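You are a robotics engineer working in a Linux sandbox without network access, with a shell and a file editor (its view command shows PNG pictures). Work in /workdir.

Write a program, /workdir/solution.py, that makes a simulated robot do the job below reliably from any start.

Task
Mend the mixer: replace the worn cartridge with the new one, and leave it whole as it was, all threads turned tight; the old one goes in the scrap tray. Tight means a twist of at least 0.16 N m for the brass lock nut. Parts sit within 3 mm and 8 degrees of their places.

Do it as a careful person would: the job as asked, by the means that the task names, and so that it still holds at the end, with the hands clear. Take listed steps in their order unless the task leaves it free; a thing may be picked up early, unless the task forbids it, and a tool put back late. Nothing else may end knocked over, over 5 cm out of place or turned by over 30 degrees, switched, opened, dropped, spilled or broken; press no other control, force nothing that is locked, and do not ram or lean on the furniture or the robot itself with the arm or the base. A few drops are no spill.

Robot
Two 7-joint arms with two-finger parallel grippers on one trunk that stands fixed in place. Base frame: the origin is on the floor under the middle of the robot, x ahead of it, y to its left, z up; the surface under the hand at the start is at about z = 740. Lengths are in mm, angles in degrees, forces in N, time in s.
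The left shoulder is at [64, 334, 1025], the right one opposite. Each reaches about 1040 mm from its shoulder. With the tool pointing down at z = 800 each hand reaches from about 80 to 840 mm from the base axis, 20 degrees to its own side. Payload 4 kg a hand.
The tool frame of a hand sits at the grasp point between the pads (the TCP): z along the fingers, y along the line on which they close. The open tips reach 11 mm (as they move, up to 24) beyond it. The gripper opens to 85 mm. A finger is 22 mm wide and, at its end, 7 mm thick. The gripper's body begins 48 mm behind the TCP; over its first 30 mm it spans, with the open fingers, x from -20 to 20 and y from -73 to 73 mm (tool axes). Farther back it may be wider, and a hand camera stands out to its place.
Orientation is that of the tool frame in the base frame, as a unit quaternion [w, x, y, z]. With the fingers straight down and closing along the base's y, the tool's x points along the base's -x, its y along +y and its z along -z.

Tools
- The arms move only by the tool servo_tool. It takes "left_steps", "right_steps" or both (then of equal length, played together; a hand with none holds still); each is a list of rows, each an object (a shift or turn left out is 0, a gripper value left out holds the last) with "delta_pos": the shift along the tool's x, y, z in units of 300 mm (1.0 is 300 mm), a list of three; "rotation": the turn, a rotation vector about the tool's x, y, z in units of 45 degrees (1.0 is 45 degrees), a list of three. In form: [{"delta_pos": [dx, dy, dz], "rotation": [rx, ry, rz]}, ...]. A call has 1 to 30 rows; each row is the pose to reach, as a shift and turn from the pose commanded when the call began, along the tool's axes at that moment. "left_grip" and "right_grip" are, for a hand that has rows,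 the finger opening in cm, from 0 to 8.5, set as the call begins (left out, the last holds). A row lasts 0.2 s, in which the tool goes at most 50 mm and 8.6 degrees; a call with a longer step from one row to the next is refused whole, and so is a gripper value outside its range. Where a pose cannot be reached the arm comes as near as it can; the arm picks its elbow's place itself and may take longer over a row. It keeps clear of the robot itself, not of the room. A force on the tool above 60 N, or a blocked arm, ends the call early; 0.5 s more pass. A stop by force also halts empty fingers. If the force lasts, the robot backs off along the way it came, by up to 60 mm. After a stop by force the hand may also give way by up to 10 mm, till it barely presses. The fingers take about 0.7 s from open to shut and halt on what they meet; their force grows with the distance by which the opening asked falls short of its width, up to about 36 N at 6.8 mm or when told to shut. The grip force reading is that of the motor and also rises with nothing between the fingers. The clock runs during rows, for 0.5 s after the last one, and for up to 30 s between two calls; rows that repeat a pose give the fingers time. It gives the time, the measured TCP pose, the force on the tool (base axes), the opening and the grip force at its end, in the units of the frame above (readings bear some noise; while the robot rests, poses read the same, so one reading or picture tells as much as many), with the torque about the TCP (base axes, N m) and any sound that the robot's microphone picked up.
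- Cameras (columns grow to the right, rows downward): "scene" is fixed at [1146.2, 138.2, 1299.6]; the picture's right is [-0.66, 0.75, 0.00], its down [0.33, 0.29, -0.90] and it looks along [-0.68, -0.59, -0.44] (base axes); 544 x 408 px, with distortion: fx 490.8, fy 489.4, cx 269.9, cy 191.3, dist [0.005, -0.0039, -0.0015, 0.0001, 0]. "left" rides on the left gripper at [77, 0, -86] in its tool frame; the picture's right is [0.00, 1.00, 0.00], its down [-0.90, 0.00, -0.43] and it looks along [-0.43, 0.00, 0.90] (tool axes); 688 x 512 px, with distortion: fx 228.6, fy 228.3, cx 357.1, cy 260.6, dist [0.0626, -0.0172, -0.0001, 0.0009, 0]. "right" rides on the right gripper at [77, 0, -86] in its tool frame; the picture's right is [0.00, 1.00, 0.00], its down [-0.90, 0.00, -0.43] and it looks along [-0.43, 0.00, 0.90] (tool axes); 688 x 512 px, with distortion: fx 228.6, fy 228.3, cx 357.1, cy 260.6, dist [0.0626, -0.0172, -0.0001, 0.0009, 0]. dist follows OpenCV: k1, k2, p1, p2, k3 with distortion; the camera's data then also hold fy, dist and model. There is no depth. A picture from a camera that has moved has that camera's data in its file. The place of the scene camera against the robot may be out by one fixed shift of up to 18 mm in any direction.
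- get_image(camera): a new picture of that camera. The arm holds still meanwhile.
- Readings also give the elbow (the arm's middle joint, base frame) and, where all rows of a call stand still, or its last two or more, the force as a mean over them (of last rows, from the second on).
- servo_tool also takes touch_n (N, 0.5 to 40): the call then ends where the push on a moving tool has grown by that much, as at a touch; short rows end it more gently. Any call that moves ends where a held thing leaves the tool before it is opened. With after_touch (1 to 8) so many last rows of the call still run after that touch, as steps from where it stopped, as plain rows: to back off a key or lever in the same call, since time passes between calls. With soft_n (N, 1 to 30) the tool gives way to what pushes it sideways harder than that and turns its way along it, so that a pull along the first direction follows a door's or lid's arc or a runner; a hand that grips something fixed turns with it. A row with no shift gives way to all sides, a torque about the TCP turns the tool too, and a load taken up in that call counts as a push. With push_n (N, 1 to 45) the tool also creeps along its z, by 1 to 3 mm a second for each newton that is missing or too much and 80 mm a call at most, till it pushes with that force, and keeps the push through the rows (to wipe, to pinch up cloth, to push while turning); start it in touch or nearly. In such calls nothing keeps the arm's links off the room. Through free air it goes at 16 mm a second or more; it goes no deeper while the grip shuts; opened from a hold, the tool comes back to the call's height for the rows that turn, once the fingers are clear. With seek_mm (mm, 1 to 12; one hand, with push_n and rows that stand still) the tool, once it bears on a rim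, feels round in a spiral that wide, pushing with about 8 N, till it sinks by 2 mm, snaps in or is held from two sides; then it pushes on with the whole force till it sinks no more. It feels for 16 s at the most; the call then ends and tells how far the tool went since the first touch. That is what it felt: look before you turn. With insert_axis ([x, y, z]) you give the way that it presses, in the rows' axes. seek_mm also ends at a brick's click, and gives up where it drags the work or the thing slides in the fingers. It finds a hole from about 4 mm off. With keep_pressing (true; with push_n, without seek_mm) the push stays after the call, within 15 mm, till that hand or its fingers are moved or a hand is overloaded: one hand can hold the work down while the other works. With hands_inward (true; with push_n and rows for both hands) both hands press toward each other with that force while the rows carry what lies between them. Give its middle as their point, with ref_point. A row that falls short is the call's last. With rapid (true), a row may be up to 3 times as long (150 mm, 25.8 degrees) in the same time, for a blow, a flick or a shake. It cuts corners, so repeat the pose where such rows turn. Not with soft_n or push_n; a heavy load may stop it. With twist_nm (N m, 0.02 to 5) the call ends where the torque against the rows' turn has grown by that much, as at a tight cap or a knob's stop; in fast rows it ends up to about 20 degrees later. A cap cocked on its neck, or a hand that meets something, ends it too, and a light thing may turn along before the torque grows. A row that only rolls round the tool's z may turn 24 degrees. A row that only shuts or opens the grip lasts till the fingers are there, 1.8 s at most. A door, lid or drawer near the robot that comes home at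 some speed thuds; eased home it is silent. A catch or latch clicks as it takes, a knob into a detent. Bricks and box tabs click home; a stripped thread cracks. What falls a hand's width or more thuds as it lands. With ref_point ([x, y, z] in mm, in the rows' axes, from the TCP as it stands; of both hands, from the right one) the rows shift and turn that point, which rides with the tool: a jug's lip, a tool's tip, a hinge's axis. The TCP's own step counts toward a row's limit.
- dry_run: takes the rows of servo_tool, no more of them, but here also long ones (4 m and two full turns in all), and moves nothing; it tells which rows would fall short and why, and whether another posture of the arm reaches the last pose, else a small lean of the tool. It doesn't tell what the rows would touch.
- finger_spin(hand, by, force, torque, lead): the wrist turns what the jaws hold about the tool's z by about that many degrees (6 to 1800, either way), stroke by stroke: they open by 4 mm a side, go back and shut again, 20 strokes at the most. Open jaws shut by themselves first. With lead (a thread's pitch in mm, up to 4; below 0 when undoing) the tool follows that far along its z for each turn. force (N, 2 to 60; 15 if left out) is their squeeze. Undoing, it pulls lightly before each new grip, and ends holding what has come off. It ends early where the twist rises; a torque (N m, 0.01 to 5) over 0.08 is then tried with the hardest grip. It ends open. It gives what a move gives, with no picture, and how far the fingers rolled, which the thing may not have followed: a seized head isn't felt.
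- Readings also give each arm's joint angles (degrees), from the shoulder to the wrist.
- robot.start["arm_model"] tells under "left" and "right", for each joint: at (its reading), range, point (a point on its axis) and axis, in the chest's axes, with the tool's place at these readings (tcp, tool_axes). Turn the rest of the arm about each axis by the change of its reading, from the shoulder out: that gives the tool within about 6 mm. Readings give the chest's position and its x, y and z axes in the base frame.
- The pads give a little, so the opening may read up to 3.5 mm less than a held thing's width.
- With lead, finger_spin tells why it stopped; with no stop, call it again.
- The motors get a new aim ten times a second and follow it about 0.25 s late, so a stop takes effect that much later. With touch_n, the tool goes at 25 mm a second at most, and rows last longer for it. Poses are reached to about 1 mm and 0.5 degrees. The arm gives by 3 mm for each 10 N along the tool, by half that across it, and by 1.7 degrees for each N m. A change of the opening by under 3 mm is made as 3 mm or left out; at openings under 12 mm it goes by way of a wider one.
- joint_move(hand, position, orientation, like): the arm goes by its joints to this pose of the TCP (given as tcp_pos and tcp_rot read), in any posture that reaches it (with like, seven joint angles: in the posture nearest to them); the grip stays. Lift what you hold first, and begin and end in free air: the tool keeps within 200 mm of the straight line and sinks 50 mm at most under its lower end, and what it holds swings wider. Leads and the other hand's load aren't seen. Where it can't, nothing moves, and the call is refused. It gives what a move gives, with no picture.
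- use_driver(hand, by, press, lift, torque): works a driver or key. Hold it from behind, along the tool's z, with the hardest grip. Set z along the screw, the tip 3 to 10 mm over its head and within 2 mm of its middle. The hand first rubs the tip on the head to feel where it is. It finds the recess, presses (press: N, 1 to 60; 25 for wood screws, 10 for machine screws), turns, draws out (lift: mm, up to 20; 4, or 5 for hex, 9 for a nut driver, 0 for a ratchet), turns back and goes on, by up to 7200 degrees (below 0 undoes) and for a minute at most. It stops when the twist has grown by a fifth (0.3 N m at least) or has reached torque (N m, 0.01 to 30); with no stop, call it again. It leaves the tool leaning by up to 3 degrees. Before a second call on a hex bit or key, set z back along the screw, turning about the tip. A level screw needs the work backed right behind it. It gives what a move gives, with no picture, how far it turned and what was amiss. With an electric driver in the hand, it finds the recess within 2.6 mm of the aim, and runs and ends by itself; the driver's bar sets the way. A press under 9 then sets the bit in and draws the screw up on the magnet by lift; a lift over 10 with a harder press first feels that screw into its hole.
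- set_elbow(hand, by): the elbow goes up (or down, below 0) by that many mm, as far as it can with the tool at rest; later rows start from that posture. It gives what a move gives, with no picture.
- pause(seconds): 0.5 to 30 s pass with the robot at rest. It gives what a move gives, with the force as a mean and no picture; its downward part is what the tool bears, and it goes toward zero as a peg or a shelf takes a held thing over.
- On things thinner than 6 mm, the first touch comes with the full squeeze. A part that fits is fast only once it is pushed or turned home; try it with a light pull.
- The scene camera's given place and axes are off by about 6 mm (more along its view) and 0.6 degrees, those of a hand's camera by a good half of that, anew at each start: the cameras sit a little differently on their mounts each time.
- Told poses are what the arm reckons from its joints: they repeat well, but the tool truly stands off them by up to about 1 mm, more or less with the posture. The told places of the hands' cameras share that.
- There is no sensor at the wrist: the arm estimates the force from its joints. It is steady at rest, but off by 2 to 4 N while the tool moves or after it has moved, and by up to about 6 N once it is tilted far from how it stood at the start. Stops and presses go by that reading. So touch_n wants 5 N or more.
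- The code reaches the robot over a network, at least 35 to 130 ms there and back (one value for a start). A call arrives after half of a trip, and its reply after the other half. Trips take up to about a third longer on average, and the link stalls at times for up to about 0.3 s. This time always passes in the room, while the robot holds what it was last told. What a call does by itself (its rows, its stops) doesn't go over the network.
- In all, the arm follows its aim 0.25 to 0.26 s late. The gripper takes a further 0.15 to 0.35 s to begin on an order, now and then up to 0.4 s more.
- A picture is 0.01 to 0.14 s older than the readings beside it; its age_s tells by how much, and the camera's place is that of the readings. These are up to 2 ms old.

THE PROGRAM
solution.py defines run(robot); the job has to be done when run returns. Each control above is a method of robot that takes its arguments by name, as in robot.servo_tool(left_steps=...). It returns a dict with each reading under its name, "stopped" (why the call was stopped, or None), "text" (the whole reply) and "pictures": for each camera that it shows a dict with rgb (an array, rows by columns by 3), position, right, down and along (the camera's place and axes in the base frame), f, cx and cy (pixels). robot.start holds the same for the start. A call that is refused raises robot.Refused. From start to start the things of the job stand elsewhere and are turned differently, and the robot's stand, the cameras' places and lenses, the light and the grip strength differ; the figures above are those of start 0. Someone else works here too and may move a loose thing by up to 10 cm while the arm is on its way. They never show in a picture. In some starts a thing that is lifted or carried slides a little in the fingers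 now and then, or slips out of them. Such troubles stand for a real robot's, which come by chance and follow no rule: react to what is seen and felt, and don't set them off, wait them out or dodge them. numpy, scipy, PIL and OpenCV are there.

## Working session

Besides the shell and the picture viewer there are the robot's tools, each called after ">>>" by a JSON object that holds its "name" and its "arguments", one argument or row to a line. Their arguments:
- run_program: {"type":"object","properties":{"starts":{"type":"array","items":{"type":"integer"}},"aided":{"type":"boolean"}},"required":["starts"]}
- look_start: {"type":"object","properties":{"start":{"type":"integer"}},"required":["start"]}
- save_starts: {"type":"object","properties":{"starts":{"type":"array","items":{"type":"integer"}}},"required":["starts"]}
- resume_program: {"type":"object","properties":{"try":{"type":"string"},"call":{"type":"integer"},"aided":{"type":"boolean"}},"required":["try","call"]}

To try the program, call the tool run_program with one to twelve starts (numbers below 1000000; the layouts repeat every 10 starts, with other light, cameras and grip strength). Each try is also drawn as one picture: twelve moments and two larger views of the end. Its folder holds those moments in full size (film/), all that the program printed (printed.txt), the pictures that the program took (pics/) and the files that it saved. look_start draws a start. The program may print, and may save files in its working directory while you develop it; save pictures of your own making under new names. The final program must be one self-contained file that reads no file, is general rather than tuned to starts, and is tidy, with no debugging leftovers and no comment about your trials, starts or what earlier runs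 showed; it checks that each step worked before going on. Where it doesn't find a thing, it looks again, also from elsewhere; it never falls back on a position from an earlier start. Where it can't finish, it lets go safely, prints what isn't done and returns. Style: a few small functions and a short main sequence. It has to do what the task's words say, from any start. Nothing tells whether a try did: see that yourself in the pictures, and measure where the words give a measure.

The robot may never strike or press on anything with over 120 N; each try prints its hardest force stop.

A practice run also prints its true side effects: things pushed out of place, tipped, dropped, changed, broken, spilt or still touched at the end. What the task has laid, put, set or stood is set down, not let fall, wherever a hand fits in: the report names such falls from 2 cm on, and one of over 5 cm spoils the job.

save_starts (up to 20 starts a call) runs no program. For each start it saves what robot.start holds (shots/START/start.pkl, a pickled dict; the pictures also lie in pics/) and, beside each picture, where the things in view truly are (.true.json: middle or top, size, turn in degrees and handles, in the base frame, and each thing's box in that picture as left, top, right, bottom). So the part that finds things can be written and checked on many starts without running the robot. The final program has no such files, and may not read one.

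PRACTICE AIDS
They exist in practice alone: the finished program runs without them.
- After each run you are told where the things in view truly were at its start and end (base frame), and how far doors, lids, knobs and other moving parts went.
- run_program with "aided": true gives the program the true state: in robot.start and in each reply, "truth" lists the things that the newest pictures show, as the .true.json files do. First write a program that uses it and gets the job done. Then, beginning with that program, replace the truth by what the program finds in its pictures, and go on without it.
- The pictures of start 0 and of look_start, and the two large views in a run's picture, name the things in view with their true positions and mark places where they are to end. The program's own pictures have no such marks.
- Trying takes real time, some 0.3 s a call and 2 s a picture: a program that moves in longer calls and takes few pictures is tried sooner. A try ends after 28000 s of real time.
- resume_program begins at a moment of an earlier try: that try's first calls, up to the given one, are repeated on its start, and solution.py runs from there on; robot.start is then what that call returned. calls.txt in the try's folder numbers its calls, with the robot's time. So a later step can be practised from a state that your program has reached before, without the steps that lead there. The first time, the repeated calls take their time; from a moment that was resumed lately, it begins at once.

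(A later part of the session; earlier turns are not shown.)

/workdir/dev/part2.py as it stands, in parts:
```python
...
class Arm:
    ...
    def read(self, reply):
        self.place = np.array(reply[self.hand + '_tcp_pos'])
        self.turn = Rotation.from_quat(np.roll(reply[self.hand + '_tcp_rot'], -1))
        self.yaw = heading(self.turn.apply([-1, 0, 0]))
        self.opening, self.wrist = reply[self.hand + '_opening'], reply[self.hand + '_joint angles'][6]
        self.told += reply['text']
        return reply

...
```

```bash
cd /workdir; cat dev/data.py dev/t9.py dev/mont.py dev/ed.py dev/sum.py dev/show.sh; grep -v '^\.\.\.' runs/027_start51/printed.txt | cut -c1-200 | tail -120
```

```text
import numpy as np, cv2, pickle, glob
from scipy.spatial.transform import Rotation as Rot
np.set_printoptions(precision=2, suppress=True, linewidth=170)
def load(f):
    f=f[:-4]; p=pickle.load(open(f+'.pkl','rb')); p['rgb']=cv2.imread(f+'.png')[:,:,::-1].copy(); p['name']=f; return p
def files(pat): return sorted(glob.glob('/workdir/runs/'+pat+'.png'))
def unit(a): return np.array([np.cos(np.radians(a)), np.sin(np.radians(a))])
def where(p,name):
    t=p['truth'][name]; c=np.array(t['centre'][:2])
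    return np.append(c+38*unit(t['yaw']) if name=='tap lever' else c, t['foot_top_z'][0])
import json
def start(s):
    st=pickle.load(open(f'/workdir/shots/{s}/start.pkl','rb')); T={}
    for h in ('scene','left','right'):
        for t in json.load(open(f'/workdir/shots/{s}/pics/000_{h}.true.json'))['things']:
            if 'centre' in t and 'size' in t: T[t['name']]=t
    return st,T
import sys,time; sys.path.insert(0,'/workdir/dev')
from data import *; from part1 import *
from multiprocessing import Pool
N={'tap lever':LEVER,'chrome shroud':SHROUD,'brass lock nut':NUT,'thrust ring':RING,'new cartridge':NEW,'worn cartridge':WORN,'scrap tray':TRAY}
import os
if os.environ.get('ONLY'): N0=dict(N); ONLY=os.environ['ONLY']
else: ONLY=''
def job(f):
    p=load(f); v=View(p); out=[]
    T=p['truth']; W={n:where(p,n) for n in N if n in T}
    if 'mixer tap body' not in T: return out
    b=T['mixer tap body']; tap=np.array(b['centre'][:2])+37*unit(b['yaw']); d=b['yaw']+180
    for n,t in N.items():
        if ONLY not in n or n not in W or W[n][2]>760 or T[n]['tilt']>5: continue
        px=v.pixels(W[n]+[0,0,t.height/2])
        close=apart(W[n],p['tcp'])<15 and p['tcp'][2]-W[n][2]<t.height+(60 if t is not TRAY else 110) and p['tcp'][2]-W[n][2]>t.height+30
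        far=not close and p['tcp'][2]>965 and 30<px[0]<660 and 20<px[1]<290 and p['opening']>50
        if not(close or far): continue
        pose,s=v.search(t,W[n],14)
        others=[w for m,w in W.items() if m==n or 'scrap tray' not in (m,n)]+[tap]
        def allowed(P):
            uv=(P[:,:2]-tap)@np.c_[unit(d),unit(d+90)]
            return P[np.all([np.linalg.norm(P[:,:2]-w[:2],axis=1)>(30 if t is not TRAY else 70) for w in others]+[uv[:,0]>-415,uv[:,0]<475,uv[:,1]>-128,uv[:,1]<218],axis=0)]
        fp,fs=v.search(t,W[n],150 if close else 300,allowed)
        c=fc=0
        if close and t.edges is not None:
            c=v.contrast(t.edges,v.fit(t.edges,pose,[2,2,0,2*(t is LEVER),0])[None],1)[0]
        out.append((n,close,s,fs,c,f[14:-4],np.round(fp[:2]-W[n][:2])))
    return out
if __name__=='__main__':
    F=[f for pat in sys.argv[1:] for f in files(pat+'/v*') if any(k in f for k in('locate','_left','_over.','survey','tray.','_mounted','lift_off'))]
    with Pool(2) as P: R=sum(P.map(job,F),[])
    pickle.dump(R,open('/tmp/R.pkl','wb'))
    for close in (True,False):
      for n in N:
        r=[x for x in R if x[0]==n and x[1]==close]
        if not r: continue
        print('close' if close else 'far',n,len(r),'true',np.percentile([x[2] for x in r],[0,10,50]),'false',np.percentile([x[3] for x in r],[50,90,100]),'c',np.percentile([x[4] for x in r],[0,50]),'wrong',sum(x[3]>x[2] for x in r))
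        print('      low',[(round(x[2],2).item(),x[5]) for x in sorted(r,key=lambda x:x[2])[:2]],'\n      hi',[(round(x[3],2).item(),x[5],x[6].tolist()) for x in sorted(r,key=lambda x:-x[3])[:2]])
import sys,cv2,numpy as np
# mont.py out cols scale [x0,y0,x1,y1|-] files
out,cols,sc,crop=sys.argv[1],int(sys.argv[2]),float(sys.argv[3]),sys.argv[4]
ims=[]
for f in sys.argv[5:]:
    im=cv2.imread(f)
    if crop!='-':
        x0,y0,x1,y1=map(int,crop.split(',')); im=im[y0:y1,x0:x1]
    im=cv2.resize(im,None,fx=sc,fy=sc,interpolation=cv2.INTER_CUBIC if sc>1 else cv2.INTER_AREA)
    cv2.putText(im,'/'.join(f.split('/')[-2:])[:-4],(4,14),0,0.45,(0,255,255),1)
    ims.append(im)
H=max(i.shape[0] for i in ims);W=max(i.shape[1] for i in ims)
o=np.zeros((H*((len(ims)+cols-1)//cols),W*cols,3),np.uint8)
for k,i in enumerate(ims): o[k//cols*H:k//cols*H+i.shape[0],k%cols*W:k%cols*W+i.shape[1]]=i
cv2.imwrite(out,o)
class Ed:
    def __init__(s,p): s.p='/workdir/dev/'+p; s.s=open(s.p).read()
    def __call__(s,a,b):
        assert s.s.count(a)==1,(s.s.count(a),a); s.s=s.s.replace(a,b); open(s.p,'w').write(s.s)
    def between(s,a,b,new):
        assert s.s.count(a)==1,(s.s.count(a),a); i=s.s.index(a); j=s.s.index(b,i+1); s.s=s.s[:i]+new+s.s[j:]; open(s.p,'w').write(s.s)
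import sys,glob,re
for pat in sys.argv[1:]:
  for f in sorted(glob.glob('/workdir/runs/'+pat+'*/printed.txt')):
    L=open(f).read().split('\n'); print('##',f.split('/')[-2], [l[8:70] for l in L if 'calibrate mount' in l], L[-3][:7] if len(L)>3 else '')
    step=''; feels=[]; ontap=[]
    for i,l in enumerate(L):
        if l.startswith('==='): step=l.split(': ')[1]
        if l.startswith(('Trying','Stopped','The ','Trace')) or 'Error' in l or 'seek_mm' in l or 'left the tool' in l or 'thud' in l or 'crack' in l or ('STOP' in l and 'TOUCH' not in l and 'torque asked' not in l) or 'reach' in l:
            print('   ',step,'|',re.sub(r' J \[[^]]*\]','',l)[:190])
        m=re.match(r' *\. feel (\S+)',l)
        if m: feels.append(m.group(1))
        m=re.match(r' *\. on_tap (.*) (\S+) (\S+) ',l)
        if m and 'lever' not in l: ontap.append(m.group(1).split()[-1][:4]+m.group(3))
        m=re.match(r' *\. search (.*) r150 \[.*?\] (\S+) ERR',l)
        if m and float(m.group(2))<0.8: print('    low',step,l[:120])
    print('    feel',' '.join(feels),'| on',' '.join(ontap),'| spin',re.findall(r'rolled: (\S+?)\'','\n'.join(L)))
#!/bin/bash
# show.sh run [from-pattern] : compact log
f=$(ls -d /workdir/runs/$1*/printed.txt); sed -n "/${2:-.}/,\$p" $f | sed 's/ J \[[^]]*\]//' | grep -v -E "${3:-travel<|rise<|search tap|fit tap|release<|^$}" | cut -c1-${4:-260}
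[426.5] travel<_views l [433.2 437.6 843.6] yaw 111.0 F [-0.9  2.2 -0.8] T -0.06 open 68.8 J [  7  30  33 115 -24  42 109]   
[426.5] look v033__views_run
[428.3] rise<travel l [433.5 438.3 978.1] yaw 111.1 F [-1.7  3.1  0.4] T -0.12 open 68.8 J [ 14  17  40 103 -12  64  98]   
[433.3] travel<_views l [420.4 471.9 977.2] yaw -84.7 F [-0.4  2.2 -0.1] T -0.06 open 68.8 J [ 33  33  83 104 -34  74 -36] {'left_grip': 7.0}  
[434.5] travel<_views l [419.1 474.5 977.8] yaw -69.0 F [0.3 2.2 0.8] T -0.16 open 68.8 J [ 33  36  87 104 -37  77 -48] {'left_grip': 7.0}  
[436.1] travel<_views l [418.5 474.9 843.1] yaw -69.0 F [-1.2  1.9  1. ] T -0.03 open 68.8 J [ 24  46  73 116 -52  61 -36]   
[436.1] look v034__views_run
[437.9] rise<travel l [418.7 475.3 977.9] yaw -69.0 F [-0.6  1.7  0.7] T -0.08 open 68.8 J [ 33  36  87 104 -37  77 -48]   
[439.1] travel<_views l [404.6 511.9 977.5] yaw -68.6 F [-1.5  1.6  0.8] T -0.09 open 68.8 J [ 26  35  85 104 -36  76 -43] {'left_grip': 7.0}  
[440.6] travel<_views l [404.2 512.3 842.8] yaw -68.7 F [-1.1  1.6  1.5] T 0.03 open 68.8 J [ 17  45  72 116 -52  60 -31]   
[440.6] look v035__views_run
[442.4] rise<travel l [404.  512.6 978.1] yaw -68.7 F [-0.8  1.5  0.8] T -0.09 open 68.8 J [ 26  35  85 104 -36  76 -43]   
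[446.4] travel<_views l [419.2 474.9 977.1] yaw 171.1 F [-0.4  2.7  0.8] T -0.06 open 68.8 J [ 17  19  52 104 -17  65  49] {'left_grip': 7.0}  
[448.0] travel<_views l [419.5 475.7 843.5] yaw 171.2 F [-1.2  3.   0.7] T -0.07 open 68.8 J [  9  32  43 115 -31  45  62]   
[448.0] look v036__views_run
[449.8] rise<travel l [418.4 475.4 977.4] yaw 171.1 F [-0.4  2.1  0.8] T -0.10 open 68.8 J [ 17  19  53 104 -17  65  50]   
[452.2] travel<run l [419.3 474.6 977.2] yaw 111.1 F [0.1 2.8 1.4] T -0.01 open 68.8 J [  8  17  39 104 -12  64 104] {'left_grip': 6.8}  
[453.8] travel<run l [418.7 474.8 850.6] yaw 111.1 F [-1.   2.8  0.4] T -0.05 open 68.8 J [  2  29  33 115 -23  43 114]   
[457.6] run<run l [418.9 475.  778.3] yaw 111.2 F [-0.7  1.7  0.7] T -0.06 open 68.8 J [ -4  37  25 118 -30  31 120] {'touch_n': 10}  
[459.5] grasp<run l [418.7 474.9 778.4] yaw 111.1 F [-0.8  1.7  0.8] T -0.07 open 46.8 J [ -4  37  25 118 -30  31 120] {'left_grip': 0.0}  
[460.5] run<run l [418.5 474.4 791.3] yaw 111.1 F [-0.3  2.8 -0.8] T -0.21 open 46.8 J [ -2  36  27 118 -29  33 120]   
[462.2] _quarter<run l [418.8 474.3 778.4] yaw 111.2 F [-0.8  2.  -0.2] T -0.08 open 46.8 J [ -4  37  26 118 -30  31 120] {'touch_n': 6.5} STOP row 6 (left hand): TOUCH 
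[463.6] release<_quarter l [419.  474.4 778.3] yaw 111.2 F [-0.5  2.5  1.6] T -0.08 open 58.0 J [ -4  37  26 118 -30  31 120] {'left_grip': 5.8}  
[465.8] _quarter<run l [419.1 475.1 778.7] yaw 111.4 F [-0.4  2.1  0. ] T 0.19 open 58.0 J [-54  56   0 103 -47  66 160]   
[467.5] grasp<_quarter l [419.2 475.2 778.2] yaw 111.3 F [-0.8  2.9  0.8] T 0.18 open 47.2 J [-54  56   0 103 -47  66 160] {'left_grip': 0.0}  
[468.7] _quarter<run l [419.4 474.  820.3] yaw 111.3 F [-3.6  3.7 -0.7] T 0.42 open 47.2 J [-53  50   1 104 -46  69 157]   
[471.7] _quarter<run l [419.8 474.2 819.8] yaw 111.3 F [ 0.2  2.  -0.4] T -0.01 open 47.2 J [ 33  47  48 112  -2  41  77]   
[475.0] _quarter<run l [419.2 474.4 775.1] yaw 111.3 F [0.6 0.9 1.3] T 0.10 open 47.2 J [ 30  52  44 113  -4  36  75] {'touch_n': 6.5} STOP row 14 (left hand): TOUCH 
[476.3] release<_quarter l [419.2 474.4 775. ] yaw 111.3 F [0.5 1.  0.6] T 0.10 open 68.8 J [ 30  52  44 113  -4  36  75] {'left_grip': 6.8}  
[477.9] _quarter<run l [419.1 474.5 890.5] yaw 111.3 F [ 0.2  1.5 -1.4] T -0.21 open 68.8 J [ 36  39  52 110   4  51  77]   
[479.7] _quarter<run l [419.1 474.8 890. ] yaw 111.5 F [-1.6  3.3  1.4] T -0.13 open 68.8 J [  4  24  35 112 -18  48 109]   
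        TRUE brass lock nut [419.0, 476.0, 772.0] yaw -76.0 tilt 180 [751.0, 793.0]
[479.7] look v037_run_run
[481.2] travel<_views l [418.  476.  843.7] yaw 111.0 F [-0.6  1.3  1.9] T -0.17 open 68.8 J [  1  30  32 115 -23  42 114] {'left_grip': 7.0}  
[481.2] look v038__views_run
[483.0] rise<travel l [418.6 476.4 977.8] yaw 110.9 F [-1.6  2.6  0.1] T -0.09 open 68.8 J [  8  17  39 103 -11  64 104]   
[488.0] travel<_views l [418.8 476.5 977.5] yaw -84.7 F [0.9 3.3 0.5] T -0.13 open 68.8 J [ 31  32  82 104 -33  73 -36] {'left_grip': 7.0}  
[489.2] travel<_views l [419.2 475.5 977.7] yaw -68.9 F [-1.8  1.9 -0.9] T -0.06 open 68.8 J [ 32  35  86 104 -36  76 -49] {'left_grip': 7.0}  
[490.8] travel<_views l [418.6 475.6 843. ] yaw -69.1 F [-0.8  2.3  1.1] T 0.04 open 68.8 J [ 23  45  71 116 -51  59 -37]   
[490.8] look v039__views_run
[492.5] rise<travel l [418.7 476.2 977.7] yaw -69.1 F [-1.2  1.6  0.4] T -0.13 open 68.8 J [ 32  34  85 104 -35  76 -49]   
[497.5] travel<run l [419.1 475.6 977.3] yaw 127.0 F [-0.4  2.6  1.2] T -0.08 open 68.8 J [ 10  17  42 104 -12  64  89] {'left_grip': 6.8}  
[498.7] travel<run l [419.2 476.4 978. ] yaw 111.3 F [-0.1  1.4  0.2] T -0.11 open 68.8 J [  7  16  38 103 -11  64 103] {'left_grip': 6.8}  
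[500.3] travel<run l [418.5 476.2 849.7] yaw 111.3 F [0.3 0.9 1.1] T 0.04 open 68.8 J [  1  29  32 115 -22  42 113]   
[504.1] run<run l [418.5 475.7 778.2] yaw 111.5 F [-1.8  2.1  0.4] T -0.03 open 68.8 J [ -4  37  25 118 -30  31 120] {'touch_n': 10}  
[505.9] grasp<run l [419.3 476.  778.5] yaw 111.1 F [-0.5  3.6 -0.1] T -0.01 open 47.2 J [ -4  37  25 118 -30  31 120] {'left_grip': 0.0}  
[506.8] run<run l [418.9 475.5 791.4] yaw 111.0 F [-0.8  2.8 -0.9] T -0.08 open 47.2 J [ -3  35  26 118 -28  33 119]   
[508.6] _quarter<run l [418.7 476.  778.7] yaw 111.1 F [-1.7  1.5  0.8] T 0.09 open 47.2 J [ -5  37  25 118 -29  31 120] {'touch_n': 6.5} STOP row 6 (left hand): TOUCH 
[509.8] release<_quarter l [418.7 476.  778.7] yaw 111.1 F [-1.2  1.8  0.5] T 0.08 open 58.8 J [ -5  37  25 118 -29  31 120] {'left_grip': 5.8}  
[511.9] _quarter<run l [419.2 476.3 778.4] yaw 111.3 F [-2.7  3.8 -1.1] T 0.25 open 58.8 J [-55  56  -1 103 -46  65 160]   
[513.8] grasp<_quarter l [418.9 476.2 778.3] yaw 111.5 F [-2.6  4.  -1.1] T 0.22 open 46.8 J [-55  56  -1 103 -46  65 160] {'left_grip': 0.0}  
[515.0] _quarter<run l [418.7 476.  820.6] yaw 111.3 F [-3.1  2.8 -1.4] T 0.22 open 46.8 J [-55  50  -1 104 -44  68 156]   
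[518.0] _quarter<run l [419.4 476.  820.4] yaw 111.3 F [ 0.8  2.3 -1.5] T -0.03 open 46.8 J [ 32  46  46 112   0  41  75]   
[521.2] _quarter<run l [419.4 475.8 777.3] yaw 111.2 F [-0.3  1.2  0.8] T 0.03 open 46.8 J [ 30  52  43 113  -2  36  74] {'touch_n': 6.5} STOP row 13 (left hand): TOUCH 
[522.4] release<_quarter l [419.4 475.8 777.3] yaw 111.2 F [-0.3  1.5  0. ] T 0.04 open 68.0 J [ 30  52  43 113  -2  36  74] {'left_grip': 6.8}  
[524.0] _quarter<run l [418.9 475.8 890.7] yaw 111.2 F [0.6 1.5 0.1] T -0.09 open 68.0 J [ 35  38  50 110   5  51  76]   
[525.8] _quarter<run l [419.2 476.1 890.3] yaw 111.4 F [-0.6  1.8  1.4] T -0.08 open 68.0 J [  2  24  33 112 -17  48 109]   
        TRUE brass lock nut [421.0, 481.0, 775.0] yaw -159.0 tilt 90 [746.0, 804.0]
[525.8] look v040_run_run
[527.2] travel<_views l [420.3 481.  843.1] yaw 111.1 F [0.  2.3 0.7] T -0.03 open 71.2 J [  0  30  31 115 -22  42 114] {'left_grip': 7.0}  
[527.2] look v041__views_run
[529.0] rise<travel l [419.9 480.9 978.4] yaw 111.1 F [-0.7  2.7  0.4] T -0.19 open 71.2 J [  6  17  38 103 -12  64 104]   
[530.2] travel<_views l [435.4 443.5 977.4] yaw 111.0 F [-0.4  2.2  0.1] T -0.18 open 71.2 J [ 11  17  36 103 -11  64  98] {'left_grip': 7.0}  
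[531.8] travel<_views l [435.5 444.1 843.3] yaw 111.1 F [-0.8  2.4  0.6] T -0.17 open 71.2 J [  5  30  30 114 -22  42 108]   
[531.8] look v042__views_run
[533.6] rise<travel l [434.8 443.8 977.9] yaw 111.0 F [ 0.2  2.  -0.3] T -0.23 open 71.2 J [ 10  17  35 103 -10  64  97]   
[538.6] travel<_views l [422.4 477.5 977.1] yaw -84.3 F [-0.8  1.1  0. ] T -0.11 open 71.2 J [ 30  31  79 104 -32  73 -38] {'left_grip': 7.0}  
[539.8] travel<_views l [420.7 481.2 977.7] yaw -69.1 F [-0.4  1.7  0. ] T -0.12 open 71.2 J [ 31  33  83 104 -34  75 -50] {'left_grip': 7.0}  
[541.4] travel<_views l [420.5 480.9 843.4] yaw -69.1 F [-0.6  2.  -0.1] T -0.10 open 71.2 J [ 21  44  69 115 -50  58 -38]   
[541.4] look v043__views_run
[543.2] rise<travel l [421.2 481.1 977.6] yaw -69.1 F [ 0.1  1.3 -0.1] T -0.12 open 71.2 J [ 31  33  83 104 -34  75 -50]   
[544.4] travel<_views l [406.8 518.7 977.4] yaw -68.7 F [-1.   2.1  0.2] T -0.06 open 71.2 J [ 24  33  81 103 -34  74 -46] {'left_grip': 7.0}  
[546.0] travel<_views l [405.8 518.  843.5] yaw -68.7 F [0.4 2.8 1. ] T -0.10 open 71.2 J [ 15  43  68 115 -49  57 -34]   
[546.0] look v044__views_run
[547.8] rise<travel l [406.2 518.6 977.7] yaw -68.7 F [-2.3  1.4  0.6] T -0.20 open 71.2 J [ 24  33  81 103 -34  74 -46]   
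[551.8] travel<_views l [421.4 481.  978.1] yaw 171.2 F [-1.9  2.4  0. ] T -0.07 open 71.2 J [ 14  19  48 103 -15  65  48] {'left_grip': 7.0}  
[553.4] travel<_views l [420.3 480.6 843.5] yaw 171.2 F [-0.2  3.1  0.3] T -0.11 open 71.2 J [  6  32  40 115 -29  44  61]   
[553.4] look v045__views_run
[555.2] rise<travel l [420.8 481.  977.6] yaw 171.2 F [-0.5  1.9  1.2] T -0.08 open 71.2 J [ 14  19  49 103 -16  65  49]   
[557.6] travel<run l [421.1 481.3 977.5] yaw 111.0 F [0.3 1.9 0.9] T -0.09 open 68.0 J [  3  17  34 103 -10  64 103] {'left_grip': 6.8}  
[559.4] travel<run l [421.4 481.  850.3] yaw 111.1 F [-1.   2.7 -0.5] T -0.11 open 68.0 J [ -2  28  29 114 -20  43 112]   
[563.1] run<run l [421.7 480.9 778.6] yaw 111.1 F [-0.4  2.2  0.2] T 0.09 open 68.0 J [ -7  37  23 117 -27  31 118] {'touch_n': 10}  
[565.0] grasp<run l [421.8 480.9 778.9] yaw 111.1 F [-0.7  2.4 -0.2] T 0.07 open 46.4 J [ -7  37  23 117 -27  31 118] {'left_grip': 0.0}  
[566.0] run<run l [421.1 481.  790.6] yaw 111.1 F [-0.9  2.2 -1.9] T -0.18 open 46.4 J [ -6  36  24 117 -26  33 117]   
[567.7] _quarter<run l [421.7 480.9 779. ] yaw 111.1 F [-1.8  0.9  1.3] T 0.03 open 46.4 J [ -7  37  23 117 -27  31 118] {'touch_n': 6.5} STOP row 5 (left hand): TOUCH 
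[568.9] release<_quarter l [421.8 480.9 779. ] yaw 111.1 F [-1.3  1.   0.9] T 0.02 open 58.0 J [ -7  37  23 117 -27  31 118] {'left_grip': 5.8}  
[571.1] _quarter<run l [421.1 480.9 778.3] yaw 111.1 F [-3.3  1.1  0.1] T 0.44 open 58.0 J [-56  56  -4 102 -44  64 158]   
[573.0] grasp<_quarter l [421.3 480.8 778.3] yaw 111.1 F [-2.9  1.2  0.3] T 0.39 open 46.8 J [-56  56  -4 102 -44  64 158] {'left_grip': 0.0}  
[574.1] _quarter<run l [421.3 480.9 820.7] yaw 110.7 F [-2.8  2.  -1.9] T 0.30 open 46.8 J [-57  51  -4 102 -43  67 154]   
[577.1] _quarter<run l [421.3 480.4 820.3] yaw 111.2 F [-0.6  2.6 -3. ] T -0.15 open 46.8 J [ 31  46  45 112   2  40  74]   
[580.5] _quarter<run l [421.  480.8 775.1] yaw 111.2 F [-0.2  0.3  0.5] T -0.17 open 46.8 J [ 28  51  41 113   0  35  72] {'touch_n': 6.5} STOP row 14 (left hand): TOUCH 
[581.9] release<_quarter l [421.  480.8 775.1] yaw 111.2 F [-0.1  0.8 -0.8] T -0.18 open 68.4 J [ 28  51  41 113   0  35  72] {'left_grip': 6.8}  
[583.5] _quarter<run l [421.1 480.9 890.7] yaw 111.2 F [ 0.7  1.7 -0.3] T -0.16 open 68.4 J [ 34  38  49 110   6  50  75]   
[585.3] _quarter<run l [421.5 480.5 890.6] yaw 111.2 F [ 0.2 -0.2  0. ] T -0.15 open 68.4 J [  1  24  32 111 -16  49 108]   
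        TRUE brass lock nut [421.0, 483.0, 772.0] yaw 123.0 tilt 0 [751.0, 793.0]
[585.3] look v046_run_run
[586.9] rise<travel l [421.3 479.9 977.7] yaw 111.2 F [ 0.3  0.9 -0.5] T -0.16 open 68.4 J [  3  16  33 103 -10  64 102]   
[588.3] travel<hover l [421.6 482.5 977.3] yaw 90.3 F [-0.6  2.   1.5] T -0.06 open 71.2 J [  1  17  31 102  -9  64 123] {'left_grip': 7.0}  
[589.9] travel<hover l [420.7 482.8 837.6] yaw 90.5 F [0.2 1.2 0.1] T -0.10 open 71.2 J [ -4  30  26 114 -19  40 131]   
[589.9] look v047_locate_pick
      . search lock nut r150 [421.  481.  750.6  93.    0. ] 1.00 ERR [ 0.  -2.  -0.4] tilt 0.0 
      . fit lock nut [421.6 482.6 750.6  93.    0. ] from [421.  481.  750.6  93.    0. ] c 0.89 ERR [ 0.6 -0.4 -0.4] tilt 0.0 
[591.5] travel<pick l [421.9 483.4 838.1] yaw 90.5 F [-0.4  0.7  0.9] T -0.14 open 71.2 J [ -4  30  26 114 -19  40 131]   
[594.5] pick<run l [421.6 482.6 788.1] yaw 90.5 F [-0.8  1.7  0.9] T 0.02 open 71.2 J [ -8  35  21 117 -23  31 135] {'touch_n': 10}  
[596.5] grasp<pick l [421.7 482.8 788.1] yaw 90.5 F [-0.8  2.2  1.2] T 0.00 open 46.8 J [ -8  35  21 117 -23  32 134] {'left_grip': 0.0}  
[598.0] pick<run l [421.8 482.6 819.1] yaw 90.6 F [ 0.4  2.5 -1.1] T -0.18 open 46.8 J [ -6  32  24 116 -21  37 133]   
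      . free_spot lock nut [431.5 411.  750.6  90.4   0. ] 
[600.1] rise<travel l [421.2 483.  977.6] yaw 90.5 F [-0.6  1.9 -1.6] T -0.11 open 46.8 J [  1  16  31 102  -9  64 122]   
[601.5] travel<set_down l [431.2 410.7 977.4] yaw 90.1 F [-1.5  3.  -1.7] T -0.17 open 46.8 J [  9  14  27 105  -8  62 111]   
[603.3] travel<set_down l [430.8 411.3 818.3] yaw 90.1 F [-1.7  1.8 -1.9] T -0.09 open 46.8 J [  3  30  21 118 -19  35 121]   
[605.9] feel<new l [431.5 411.2 788.4] yaw 90.1 F [ 0.6  1.5 -0.6] T 0.00 open 46.8 J [  1  34  19 119 -22  30 124] {'touch_n': 6.5} STOP row 10 (left hand): TOUCH 
      . feel -0.2 
[607.2] release<set_down l [431.7 411.3 788.3] yaw 90.1 F [0.6 1.8 1.4] T 0.00 open 68.4 J [  1  34  19 119 -22  30 124] {'left_grip': 6.8}  
[608.4] set_down<park l [430.7 410.9 837.7] yaw 90.1 F [-1.   2.8 -0.5] T -0.26 open 68.4 J [  4  28  23 117 -17  38 120]   
[609.5] travel<hover l [431.9 411.1 837.6] yaw 90.6 F [-0.6  4.1  0. ] T -0.22 open 71.2 J [  4  28  23 117 -17  38 119] {'left_grip': 7.0}  
        TRUE brass lock nut [432.0, 411.0, 772.0] yaw 123.0 tilt 0 [751.0, 793.0]
[609.5] look v048_locate_park
      . search lock nut r150 [431.5 411.  750.6  93.2   0. ] 1.00 ERR [-0.5 -0.  -0.4] tilt 0.0 
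      . fit lock nut [432.6 411.3 750.6  93.2   0. ] from [431.5 411.  750.6  93.2   0. ] c 0.88 ERR [ 0.6  0.3 -0.4] tilt 0.0 
                                                                                                                                                                                                        
```

```bash
cd /workdir; R=runs/027_start51; python dev/mont.py /tmp/a.png 4 1.0 170,110,540,400 $R/v01[34567]*.png $R/v019*.png $R/v02[0246]*.png $R/v03[23689]*.png $R/v04[13]*.png; python dev/mont.py /tmp/b.png 4 1.0 170,110,540,400 $(ls runs/026_*/v*closeups*.png | head -20); ls runs/026_*/v*closeups*.png | wc -l; grep -h DROP runs/026_*/printed.txt | cut -c1-170
```

```text
64
DROP lever           on way   from [ 0.1 45.5] z 977 dir 90 -> [ 23.7 140.4] z [751.0, 776.0] tilt 180 yaw -90.0
DROP shroud          on way   from [46.5 52.7] z 977 dir 48 -> [ 92.4 106.1] z [751.0, 799.0] tilt 0 yaw -135.0
DROP shroud          on way   from [81.8 94. ] z 977 dir -131 -> [40.9 47.5] z [763.0, 811.0] tilt 0 yaw -139.0
DROP lock nut        over tap from [0.2 0.1] z 932 dir -45 -> [0.3 0.3] z [862.0, 904.0] tilt 0 yaw -97.0
DROP lock nut        on way   from [57.  64.2] z 978 dir 48 -> [103.2 117.6] z [751.0, 793.0] tilt 0 yaw -41.0
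DROP lock nut        on way   from [24.2 27.5] z 977 dir -131 -> [-4.4 -5.9] z [863.0, 930.0] tilt 27 yaw -48.0
DROP lever           over tap from [0.  0.2] z 964 dir -90 -> [  49.4 -101.1] z [732.0, 785.0] tilt 33 yaw 67.0
DROP shroud          over tap from [ 0.1 -0.1] z 930 dir -90 -> [-0.9  0.1] z [854.0, 902.0] tilt 0 yaw -90.0
DROP shroud          on way   from [6.2 9.9] z 978 dir 58 -> [ 40.9 115.4] z [751.0, 804.0] tilt 90 yaw -90.0
DROP lock nut        over tap from [0. 0.] z 969 dir -90 -> [-1.8 -0.2] z [862.0, 904.0] tilt 0 yaw -75.0
DROP lock nut        on way   from [10.4 10.5] z 978 dir 45 -> [76.5 95.1] z [746.0, 802.0] tilt 90 yaw -142.0
DROP thrust ring     on way   from [60.4 43.7] z 978 dir 36 -> [190.9  17.4] z [751.0, 760.0] tilt 0 yaw -85.0
DROP thrust ring     on way   from [40.4  3.9] z 978 dir -175 -> [34.9 16.5] z [760.0, 800.0] tilt 90 yaw 163.0
DROP worn cartridge  on way   from [-9.8  0.3] z 978 dir 179 -> [-70.    2.3] z [763.0, 854.0] tilt 0 yaw -90.0
DROP new cartridge   on way   from [-56.4  43.6] z 978 dir -38 -> [-51.  158.2] z [746.0, 791.0] tilt 90 yaw 155.0
DROP lever           on way   from [47.3 70.3] z 978 dir 56 -> [350.9 698.4] z [0.0, 25.0] tilt 180 yaw 24.0
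DROP shroud          on way   from [2.  3.3] z 978 dir 58 -> [-152.4  321.9] z [46.0, 94.0] tilt 0 yaw -53.0
DROP lock nut        on way   from [23.3 31. ] z 978 dir 53 -> [ 61.1 115.6] z [743.0, 807.0] tilt 90 yaw -91.0
DROP thrust ring     on way   from [28.4 22. ] z 978 dir 38 -> [76. 57.] z [763.0, 772.0] tilt 0 yaw -91.0
DROP worn cartridge  on way   from [-170.2   15.7] z 978 dir 175 -> [-158.4    8.2] z [748.0, 789.0] tilt 90 yaw -14.0
DROP new cartridge   on way   from [-99.6  74.5] z 978 dir -37 -> [-64.   47.3] z [763.0, 854.0] tilt 0 yaw -93.0
DROP lever           on way   from [66.3 79.1] z 977 dir 50 -> [148.8 177.9] z [751.0, 776.0] tilt 180 yaw -96.0
DROP shroud          on way   from [34. 40.] z 977 dir 50 -> [ 93.2 138.9] z [743.0, 828.0] tilt 136 yaw -123.0
DROP lock nut        on way   from [0.  8.9] z 977 dir 90 -> [ -1.5 115.5] z [743.0, 806.0] tilt 90 yaw -89.0
DROP thrust ring     on way   from [44.5 30.3] z 977 dir 34 -> [118.3  73. ] z [751.0, 760.0] tilt 180 yaw 151.0
DROP worn cartridge  on way   from [-7.6  8.2] z 977 dir 133 -> [23.4 44.7] z [763.0, 798.0] tilt 90 yaw 176.0
DROP new cartridge   on way   from [-129.2   23. ] z 977 dir -10 -> [-272.3 -231.6] z [736.0, 779.0] tilt 90 yaw 142.0
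DROP lever           on way   from [ 0.2 18.9] z 978 dir 90 -> [10.9 63.7] z [750.0, 793.0] tilt 90 yaw 173.0
DROP shroud          on way   from [ 0.7 96.9] z 978 dir 89 -> [  5.4 162.1] z [751.0, 799.0] tilt 0 yaw -142.0
DROP shroud          on way   from [  3.8 112.3] z 978 dir -92 -> [ 9.4 53.7] z [774.0, 831.0] tilt 7 yaw -150.0
DROP lock nut        on way   from [  0.5 109.3] z 978 dir 90 -> [0.2 0.8] z [854.0, 896.0] tilt 0 yaw -135.0
DROP thrust ring     on way   from [-2.2 20.4] z 978 dir 96 -> [-98.9 122.1] z [744.0, 792.0] tilt 90 yaw 20.0
DROP worn cartridge  over tap from [-0.  -0.2] z 972 dir -45 -> [-0.5  0.1] z [827.0, 918.0] tilt 0 yaw -134.0
DROP new cartridge   on way   from [-62.   68.4] z 978 dir -48 -> [-72.5  99. ] z [747.0, 789.0] tilt 90 yaw 111.0
DROP lever           on way   from [78.  92.1] z 978 dir 50 -> [-53.6 424.4] z [33.0, 90.0] tilt 90 yaw -95.0
DROP shroud          on way   from [42.  50.3] z 978 dir 50 -> [82.1 98.6] z [751.0, 799.0] tilt 0 yaw -90.0
DROP shroud          on way   from [43.8 52. ] z 978 dir -130 -> [16.6 16.6] z [867.0, 950.0] tilt 44 yaw -119.0
DROP lever           on way   from [57.  85.2] z 978 dir 56 -> [116.8 170.4] z [751.0, 776.0] tilt 180 yaw -102.0
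DROP shroud          over tap from [-0.2  0.2] z 930 dir -90 -> [-0.7 -0.4] z [854.0, 902.0] tilt 0 yaw -89.0
DROP shroud          on way   from [-1.1  6. ] z 978 dir 99 -> [-62.1 480.3] z [129.0, 203.0] tilt 90 yaw -131.0
DROP lock nut        over tap from [ 0.  -0.1] z 959 dir -90 -> [-1.3 -0.8] z [862.0, 904.0] tilt 0 yaw -53.0
DROP lock nut        on way   from [ 0.  40.7] z 978 dir 90 -> [-0.  94.1] z [751.0, 793.0] tilt 0 yaw -57.0
DROP lock nut        on way   from [ 0.3 36.4] z 978 dir -90 -> [-0.9 -0.9] z [862.0, 904.0] tilt 0 yaw -65.0
DROP lock nut        on way   from [0.1 2.9] z 978 dir 90 -> [  3.  112.2] z [746.0, 804.0] tilt 90 yaw 81.0
DROP thrust ring     on way   from [14.4 17.7] z 978 dir 51 -> [59.  42.8] z [763.0, 772.0] tilt 0 yaw -91.0
DROP worn cartridge  on way   from [-109.4    9.6] z 978 dir 175 -> [-185.4  -74.4] z [748.0, 789.0] tilt 90 yaw 46.0
DROP new cartridge   on way   from [-245.1  114.1] z 978 dir -25 -> [-235.   145.7] z [750.0, 787.0] tilt 90 yaw -58.0
DROP lever           on way   from [-0.2 58.9] z 978 dir 90 -> [130.8 251.9] z [-13.0, 45.0] tilt 90 yaw -45.0
DROP shroud          on way   from [-1.7 10.1] z 977 dir 99 -> [ -8.2 116.6] z [751.0, 804.0] tilt 90 yaw -90.0
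DROP lock nut        on way   from [-45.6  61.1] z 977 dir 127 -> [-83.3 114.6] z [751.0, 793.0] tilt 0 yaw -60.0
DROP lock nut        on way   from [-44.9  62.3] z 978 dir -54 -> [-82.7 114.9] z [751.0, 793.0] tilt 0 yaw -60.0
DROP thrust ring     over tap from [-0.1 -0.1] z 966 dir -90 -> [ 1.  -0.4] z [883.0, 892.0] tilt 0 yaw -90.0
DROP thrust ring     over tap from [-0.1 -0.2] z 937 dir -90 -> [ 1.2 -0.5] z [883.0, 892.0] tilt 0 yaw -90.0
DROP thrust ring     on way   from [41.1 71. ] z 978 dir 60 -> [ 81.  138.6] z [751.0, 760.0] tilt 0 yaw -91.0
DROP thrust ring     on way   from [ 61.6 107.6] z 977 dir -120 -> [38.2 51.6] z [763.0, 772.0] tilt 0 yaw -75.0
DROP worn cartridge  on way   from [-33.6   2.8] z 978 dir 175 -> [-24.9  55.8] z [756.0, 805.0] tilt 90 yaw -128.0
DROP new cartridge   on way   from [-170.    -4.9] z 977 dir 2 -> [-169.   -2.] z [744.0, 793.0] tilt 90 yaw -180.0
```

View /tmp/a.png

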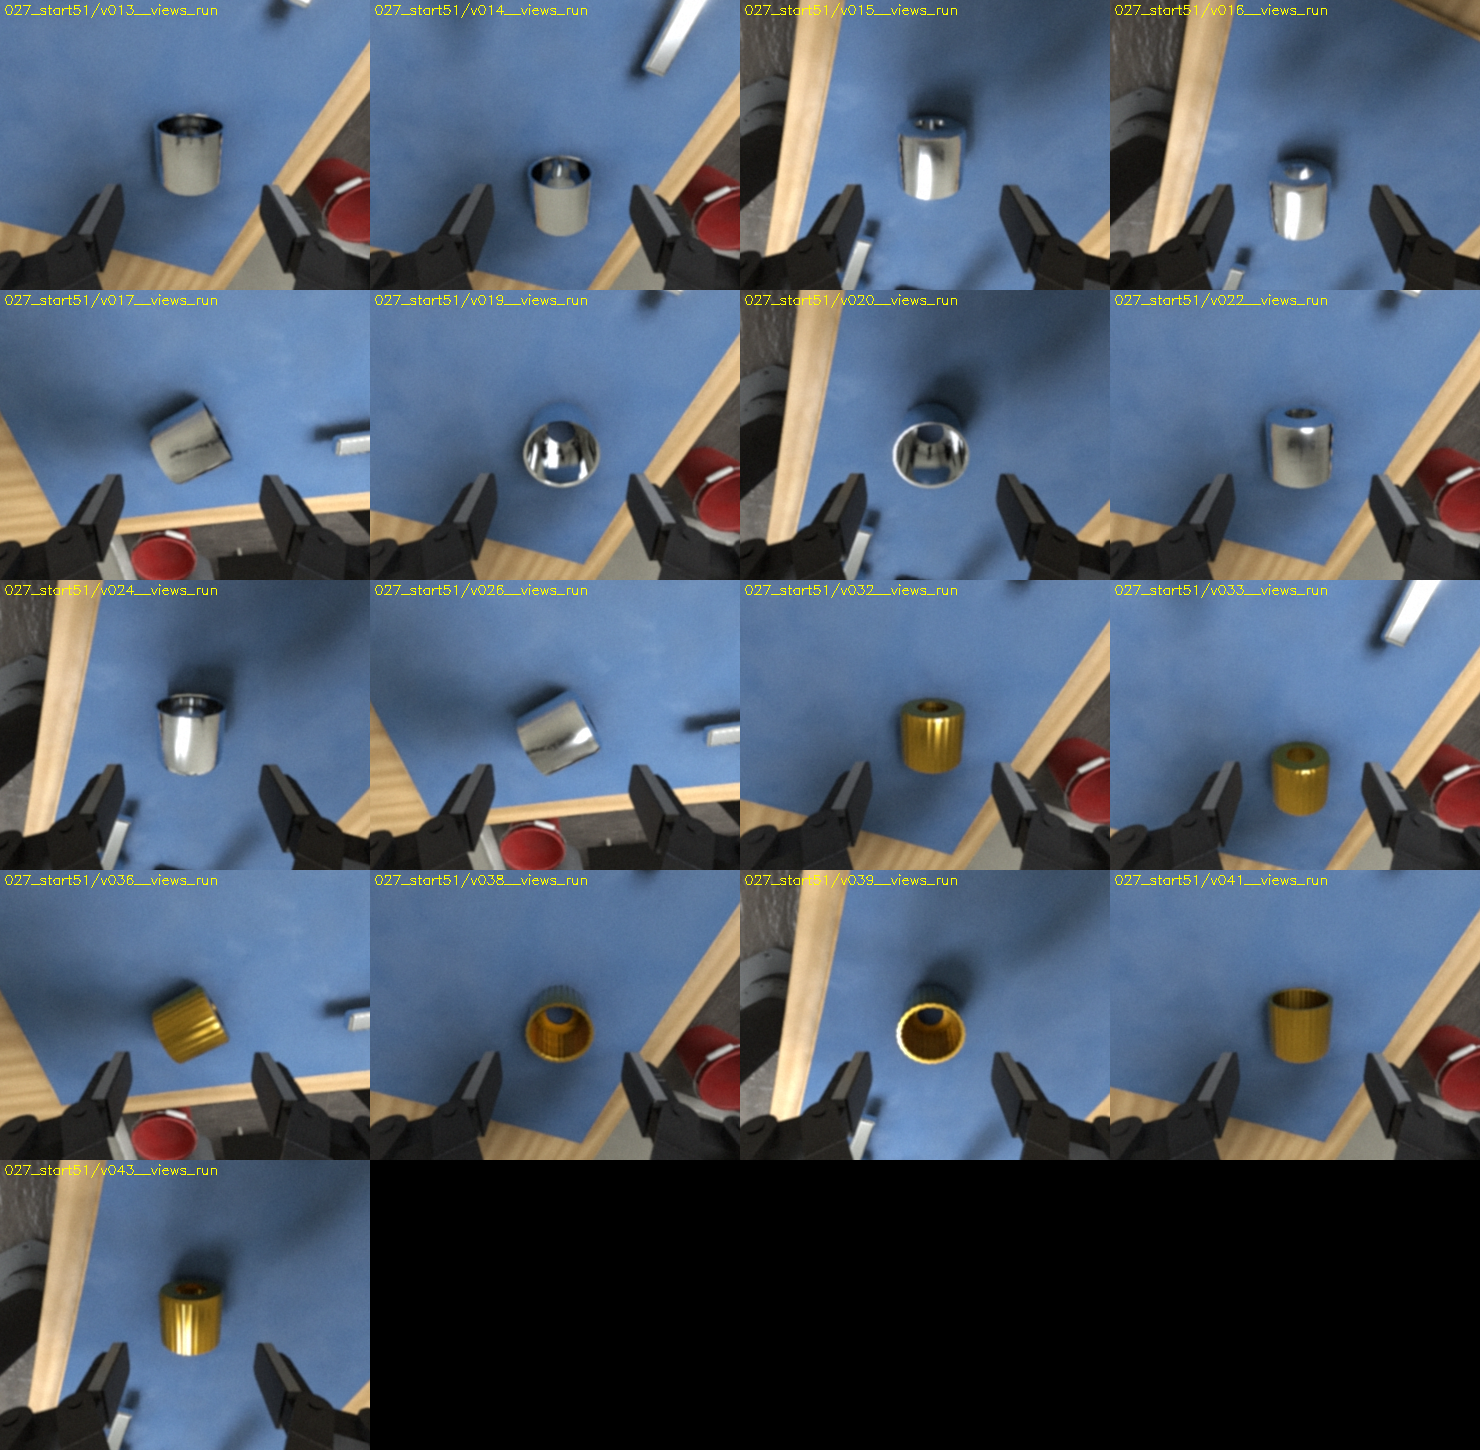

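```bash
cd /workdir; for f in runs/0{15,16,17,18,19,20,21,22,23,24,25}*/printed.txt; do python - "$f" <<'E'
import sys,re
L=open(sys.argv[1]).read().split('\n'); step=''
for i,l in enumerate(L):
    if l.startswith('==='): step=l.split(': ')[-1]
    if l.startswith('Trying again') and 'not in the fingers' in l:
        prev=[x for x in L[max(0,i-6):i] if x.startswith('[')][-2:]
        nxt=[x.strip() for x in L[i:i+30] if 'TRUE' in x][:2]
        print(sys.argv[1].split('/')[1],step,'|',[re.sub(r' F .*? open',' open',re.sub(r' J \[[^]]*\]','',p))[:110] for p in prev],'\n      ',nxt)
E
done
```

```text
020_start27 put_on new cartridge | ["[290.5] grasp<pick l [587.7 -59.3 818.4] yaw 90.9 open 34.9 {'left_grip': 0.0}  ", '[291.7] pick<take l [587.8 -59.5 847.8] yaw 90.9 open 23.6  STOP row 4 (left hand): the held thing left the to'] 
       ['TRUE new cartridge [587.0, -63.0, 796.0] yaw -32.0 tilt 0 [751.0, 842.0]', 'TRUE new cartridge [622.0, 79.0, 957.0] yaw -32.0 tilt 1 [911.0, 1002.0]']
020_start28 take_off lever | ["[63.1] grasp<lift_off l [720.7 182.5 928.8] yaw 90.0 open 42.0 {'left_grip': 0.0}  ", '[64.6] lift_off<take l [720.  181.2 978.7] yaw 90.0 open 31.2  STOP row 6 (left hand): the held thing left the'] 
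       ['TRUE tap lever [644.0, 251.0, 763.0] yaw 103.0 tilt 0 [751.0, 776.0]', 'TRUE brass lock nut [721.0, 180.0, 875.0] yaw -90.0 tilt 0 [854.0, 896.0]']
020_start28 take_off lock nut | ["[217.9] unscrew<lift_off l [720.9 182.5 911.3] yaw -44.8 open 47.5 {'touch_n': 8}  ", '[219.9] lift_off<take l [720.6 182.5 977.1] yaw -44.7 open 3.1  STOP row 7 (left hand): the held thing left th'] 
       ['TRUE thrust ring [722.0, 181.0, 887.0] yaw -91.0 tilt 0 [883.0, 892.0]', 'TRUE brass lock nut [721.0, 181.0, 883.0] yaw -62.0 tilt 0 [862.0, 904.0]']
020_start28 take_off lock nut | ["[241.8] grasp<restart_stroke l [721.5 181.1 893.8] yaw 19.3 open 46.8 {'left_grip': 0.0}  ", '[248.0] roll<unscrew l [726.3 167.3 898.7] yaw -45.0 open 0.0  STOP row 13 (left hand): the held thing left th'] 
       ['TRUE thrust ring [705.0, 193.0, 887.0] yaw -87.0 tilt 0 [883.0, 892.0]', 'TRUE brass lock nut [705.0, 193.0, 883.0] yaw -56.0 tilt 0 [862.0, 904.0]']
020_start28 take_off lock nut | ["[288.8] grasp<restart_stroke l [704.1 195.1 894.3] yaw 19.9 open 47.5 {'left_grip': 0.0}  ", '[291.9] roll<unscrew l [713.2 185.2 905.5] yaw 150.9 open 0.0  STOP row 6 (left hand): the held thing left the'] 
       ['TRUE thrust ring [673.0, 198.0, 887.0] yaw -88.0 tilt 0 [883.0, 892.0]', 'TRUE brass lock nut [675.0, 198.0, 883.0] yaw -56.0 tilt 0 [862.0, 904.0]']
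020_start28 take_off lock nut | ["[326.2] grasp<restart_stroke l [673.8 202.2 894.7] yaw 19.8 open 47.5 {'left_grip': 0.0}  ", '[330.2] roll<unscrew l [688.4 202.5 903.1] yaw -145.1 open 0.0  STOP row 9 (left hand): the held thing left th'] 
       ['TRUE thrust ring [668.0, 205.0, 888.0] yaw -42.0 tilt 2 [882.0, 893.0]', 'TRUE tap lever [594.0, 219.0, 763.0] yaw -104.0 tilt 0 [751.0, 776.0]']
024_start22 take_off lock nut | ["[181.3] unscrew<lift_off l [521.5 180.8 909.1] yaw -50.3 open 47.7 {'touch_n': 8}  ", '[182.7] lift_off<take l [520.9 181.  956.3] yaw -50.3 open 37.1  STOP row 5 (left hand): the held thing left t'] 
       ['TRUE thrust ring [521.0, 179.0, 887.0] yaw -90.0 tilt 0 [883.0, 892.0]', 'TRUE brass lock nut [521.0, 180.0, 883.0] yaw -47.0 tilt 0 [862.0, 904.0]']
024_start22 scrap worn cartridge | ['[278.4] lift_off<take l [521.1 180.9 978.2] yaw 90.4 open 34.7   ', '[280.4] travel<hover l [504.4 -64.2 977. ] yaw 102.7 open 4.0  STOP row 8 (left hand): the held thing left the'] 
       ['TRUE worn cartridge [508.0, -8.0, 796.0] yaw -104.0 tilt 0 [751.0, 842.0]', 'TRUE worn cartridge [500.0, -122.0, 849.0] yaw -90.0 tilt 0 [804.0, 895.0]']
024_start23 take_off lock nut | ["[187.9] unscrew<lift_off r [571.5  29.9 909.5] yaw 3.3 open 47.3 {'touch_n': 8}  ", '[189.9] lift_off<take r [571.3  30.1 978.7] yaw 3.3 open 30.5  STOP row 8 (right hand): the held thing left th'] 
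       ['TRUE thrust ring [571.0, 30.0, 887.0] yaw -90.0 tilt 0 [883.0, 892.0]', 'TRUE brass lock nut [571.0, 30.0, 883.0] yaw -51.0 tilt 0 [862.0, 904.0]']
024_start23 put_on lock nut | ['[370.1] pick<take r [ 461.2 -130.7  818.6] yaw 90.4 open 46.8   ', '[372.1] rise<travel r [ 461.2 -130.1  977.9] yaw 90.4 open 36.5  STOP row 6 (right hand): the held thing left '] 
       ['TRUE brass lock nut [446.0, -131.0, 772.0] yaw 57.0 tilt 0 [751.0, 793.0]', 'TRUE brass lock nut [571.0, 31.0, 960.0] yaw -123.0 tilt 0 [939.0, 981.0]']
025_start33 put_on new cartridge | ["[294.9] grasp<pick r [ 576.7 -143.2  817.6] yaw 90.5 open 34.9 {'right_grip': 0.0}  ", '[296.2] pick<take r [ 577.  -143.7  848.1] yaw 90.4 open 20.4  STOP row 4 (right hand): the held thing left th'] 
       ['TRUE new cartridge [566.0, -146.0, 796.0] yaw 126.0 tilt 0 [751.0, 842.0]']
025_start33 put_on new cartridge | ['[307.9] pick<take r [ 576.7 -143.1  847.7] yaw 90.4 open 34.9   ', '[309.3] rise<travel r [ 576.6 -143.2  977.6] yaw 90.4 open 0.0  STOP row 5 (right hand): the held thing left t'] 
       ['TRUE new cartridge [566.0, -146.0, 796.0] yaw 126.0 tilt 0 [751.0, 842.0]', 'TRUE new cartridge [572.0, 28.0, 956.0] yaw 126.0 tilt 1 [911.0, 1002.0]']
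025_start39 take_off shroud | ["[117.3] lift_off<take r [ 672.4 -347.9  977.7] yaw 45.6 open 52.8   ['heard: pop']", '[120.1] travel<set_down r [ 511.8 -587.3  977.3] yaw 45.3 open 17.9  STOP row 10 (right hand): the held thing '] 
       ['TRUE chrome shroud [515.0, -580.0, 775.0] yaw -170.0 tilt 0 [751.0, 799.0]']
025_start42 scrap worn cartridge | ['[245.5] lift_off<take l [521.1 180.  977.8] yaw 90.8 open 34.8   ', '[248.1] travel<hover l [ 492.1 -109.7  976.3] yaw 105.1 open 0.0  STOP row 10 (left hand): the held thing left'] 
       ['TRUE worn cartridge [499.0, 7.0, 769.0] yaw -180.0 tilt 90 [748.0, 789.0]']
025_start42 scrap worn cartridge | ["[284.3] pick<take l [498.6   9.7 817.3] yaw -89.5 open 58.0 {'touch_n': 10}  ", "[285.9] grasp<pick l [498.7   9.7 817.6] yaw -89.5 open 0.0 {'left_grip': 0.0}  "] 
       []
025_start42 scrap worn cartridge | ["[296.6] pick<take l [499.5  15.3 817.4] yaw -89.7 open 57.6 {'touch_n': 10}  ", "[298.6] grasp<pick l [499.4  15.4 817.3] yaw -89.7 open 0.0 {'left_grip': 0.0}  "] 
       []
025_start42 scrap worn cartridge | ["[309.4] pick<take l [499.    9.8 816.3] yaw -89.4 open 58.0 {'touch_n': 10}  ", "[311.2] grasp<pick l [499.    9.7 816.7] yaw -89.4 open 0.0 {'left_grip': 0.0}  "] 
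       []
025_start42 scrap worn cartridge | ["[321.3] pick<take l [500.3  12.7 817.6] yaw -89.4 open 57.6 {'touch_n': 10}  ", "[323.1] grasp<pick l [500.3  12.5 817.9] yaw -89.6 open 0.0 {'left_grip': 0.0}  "] 
       []
```

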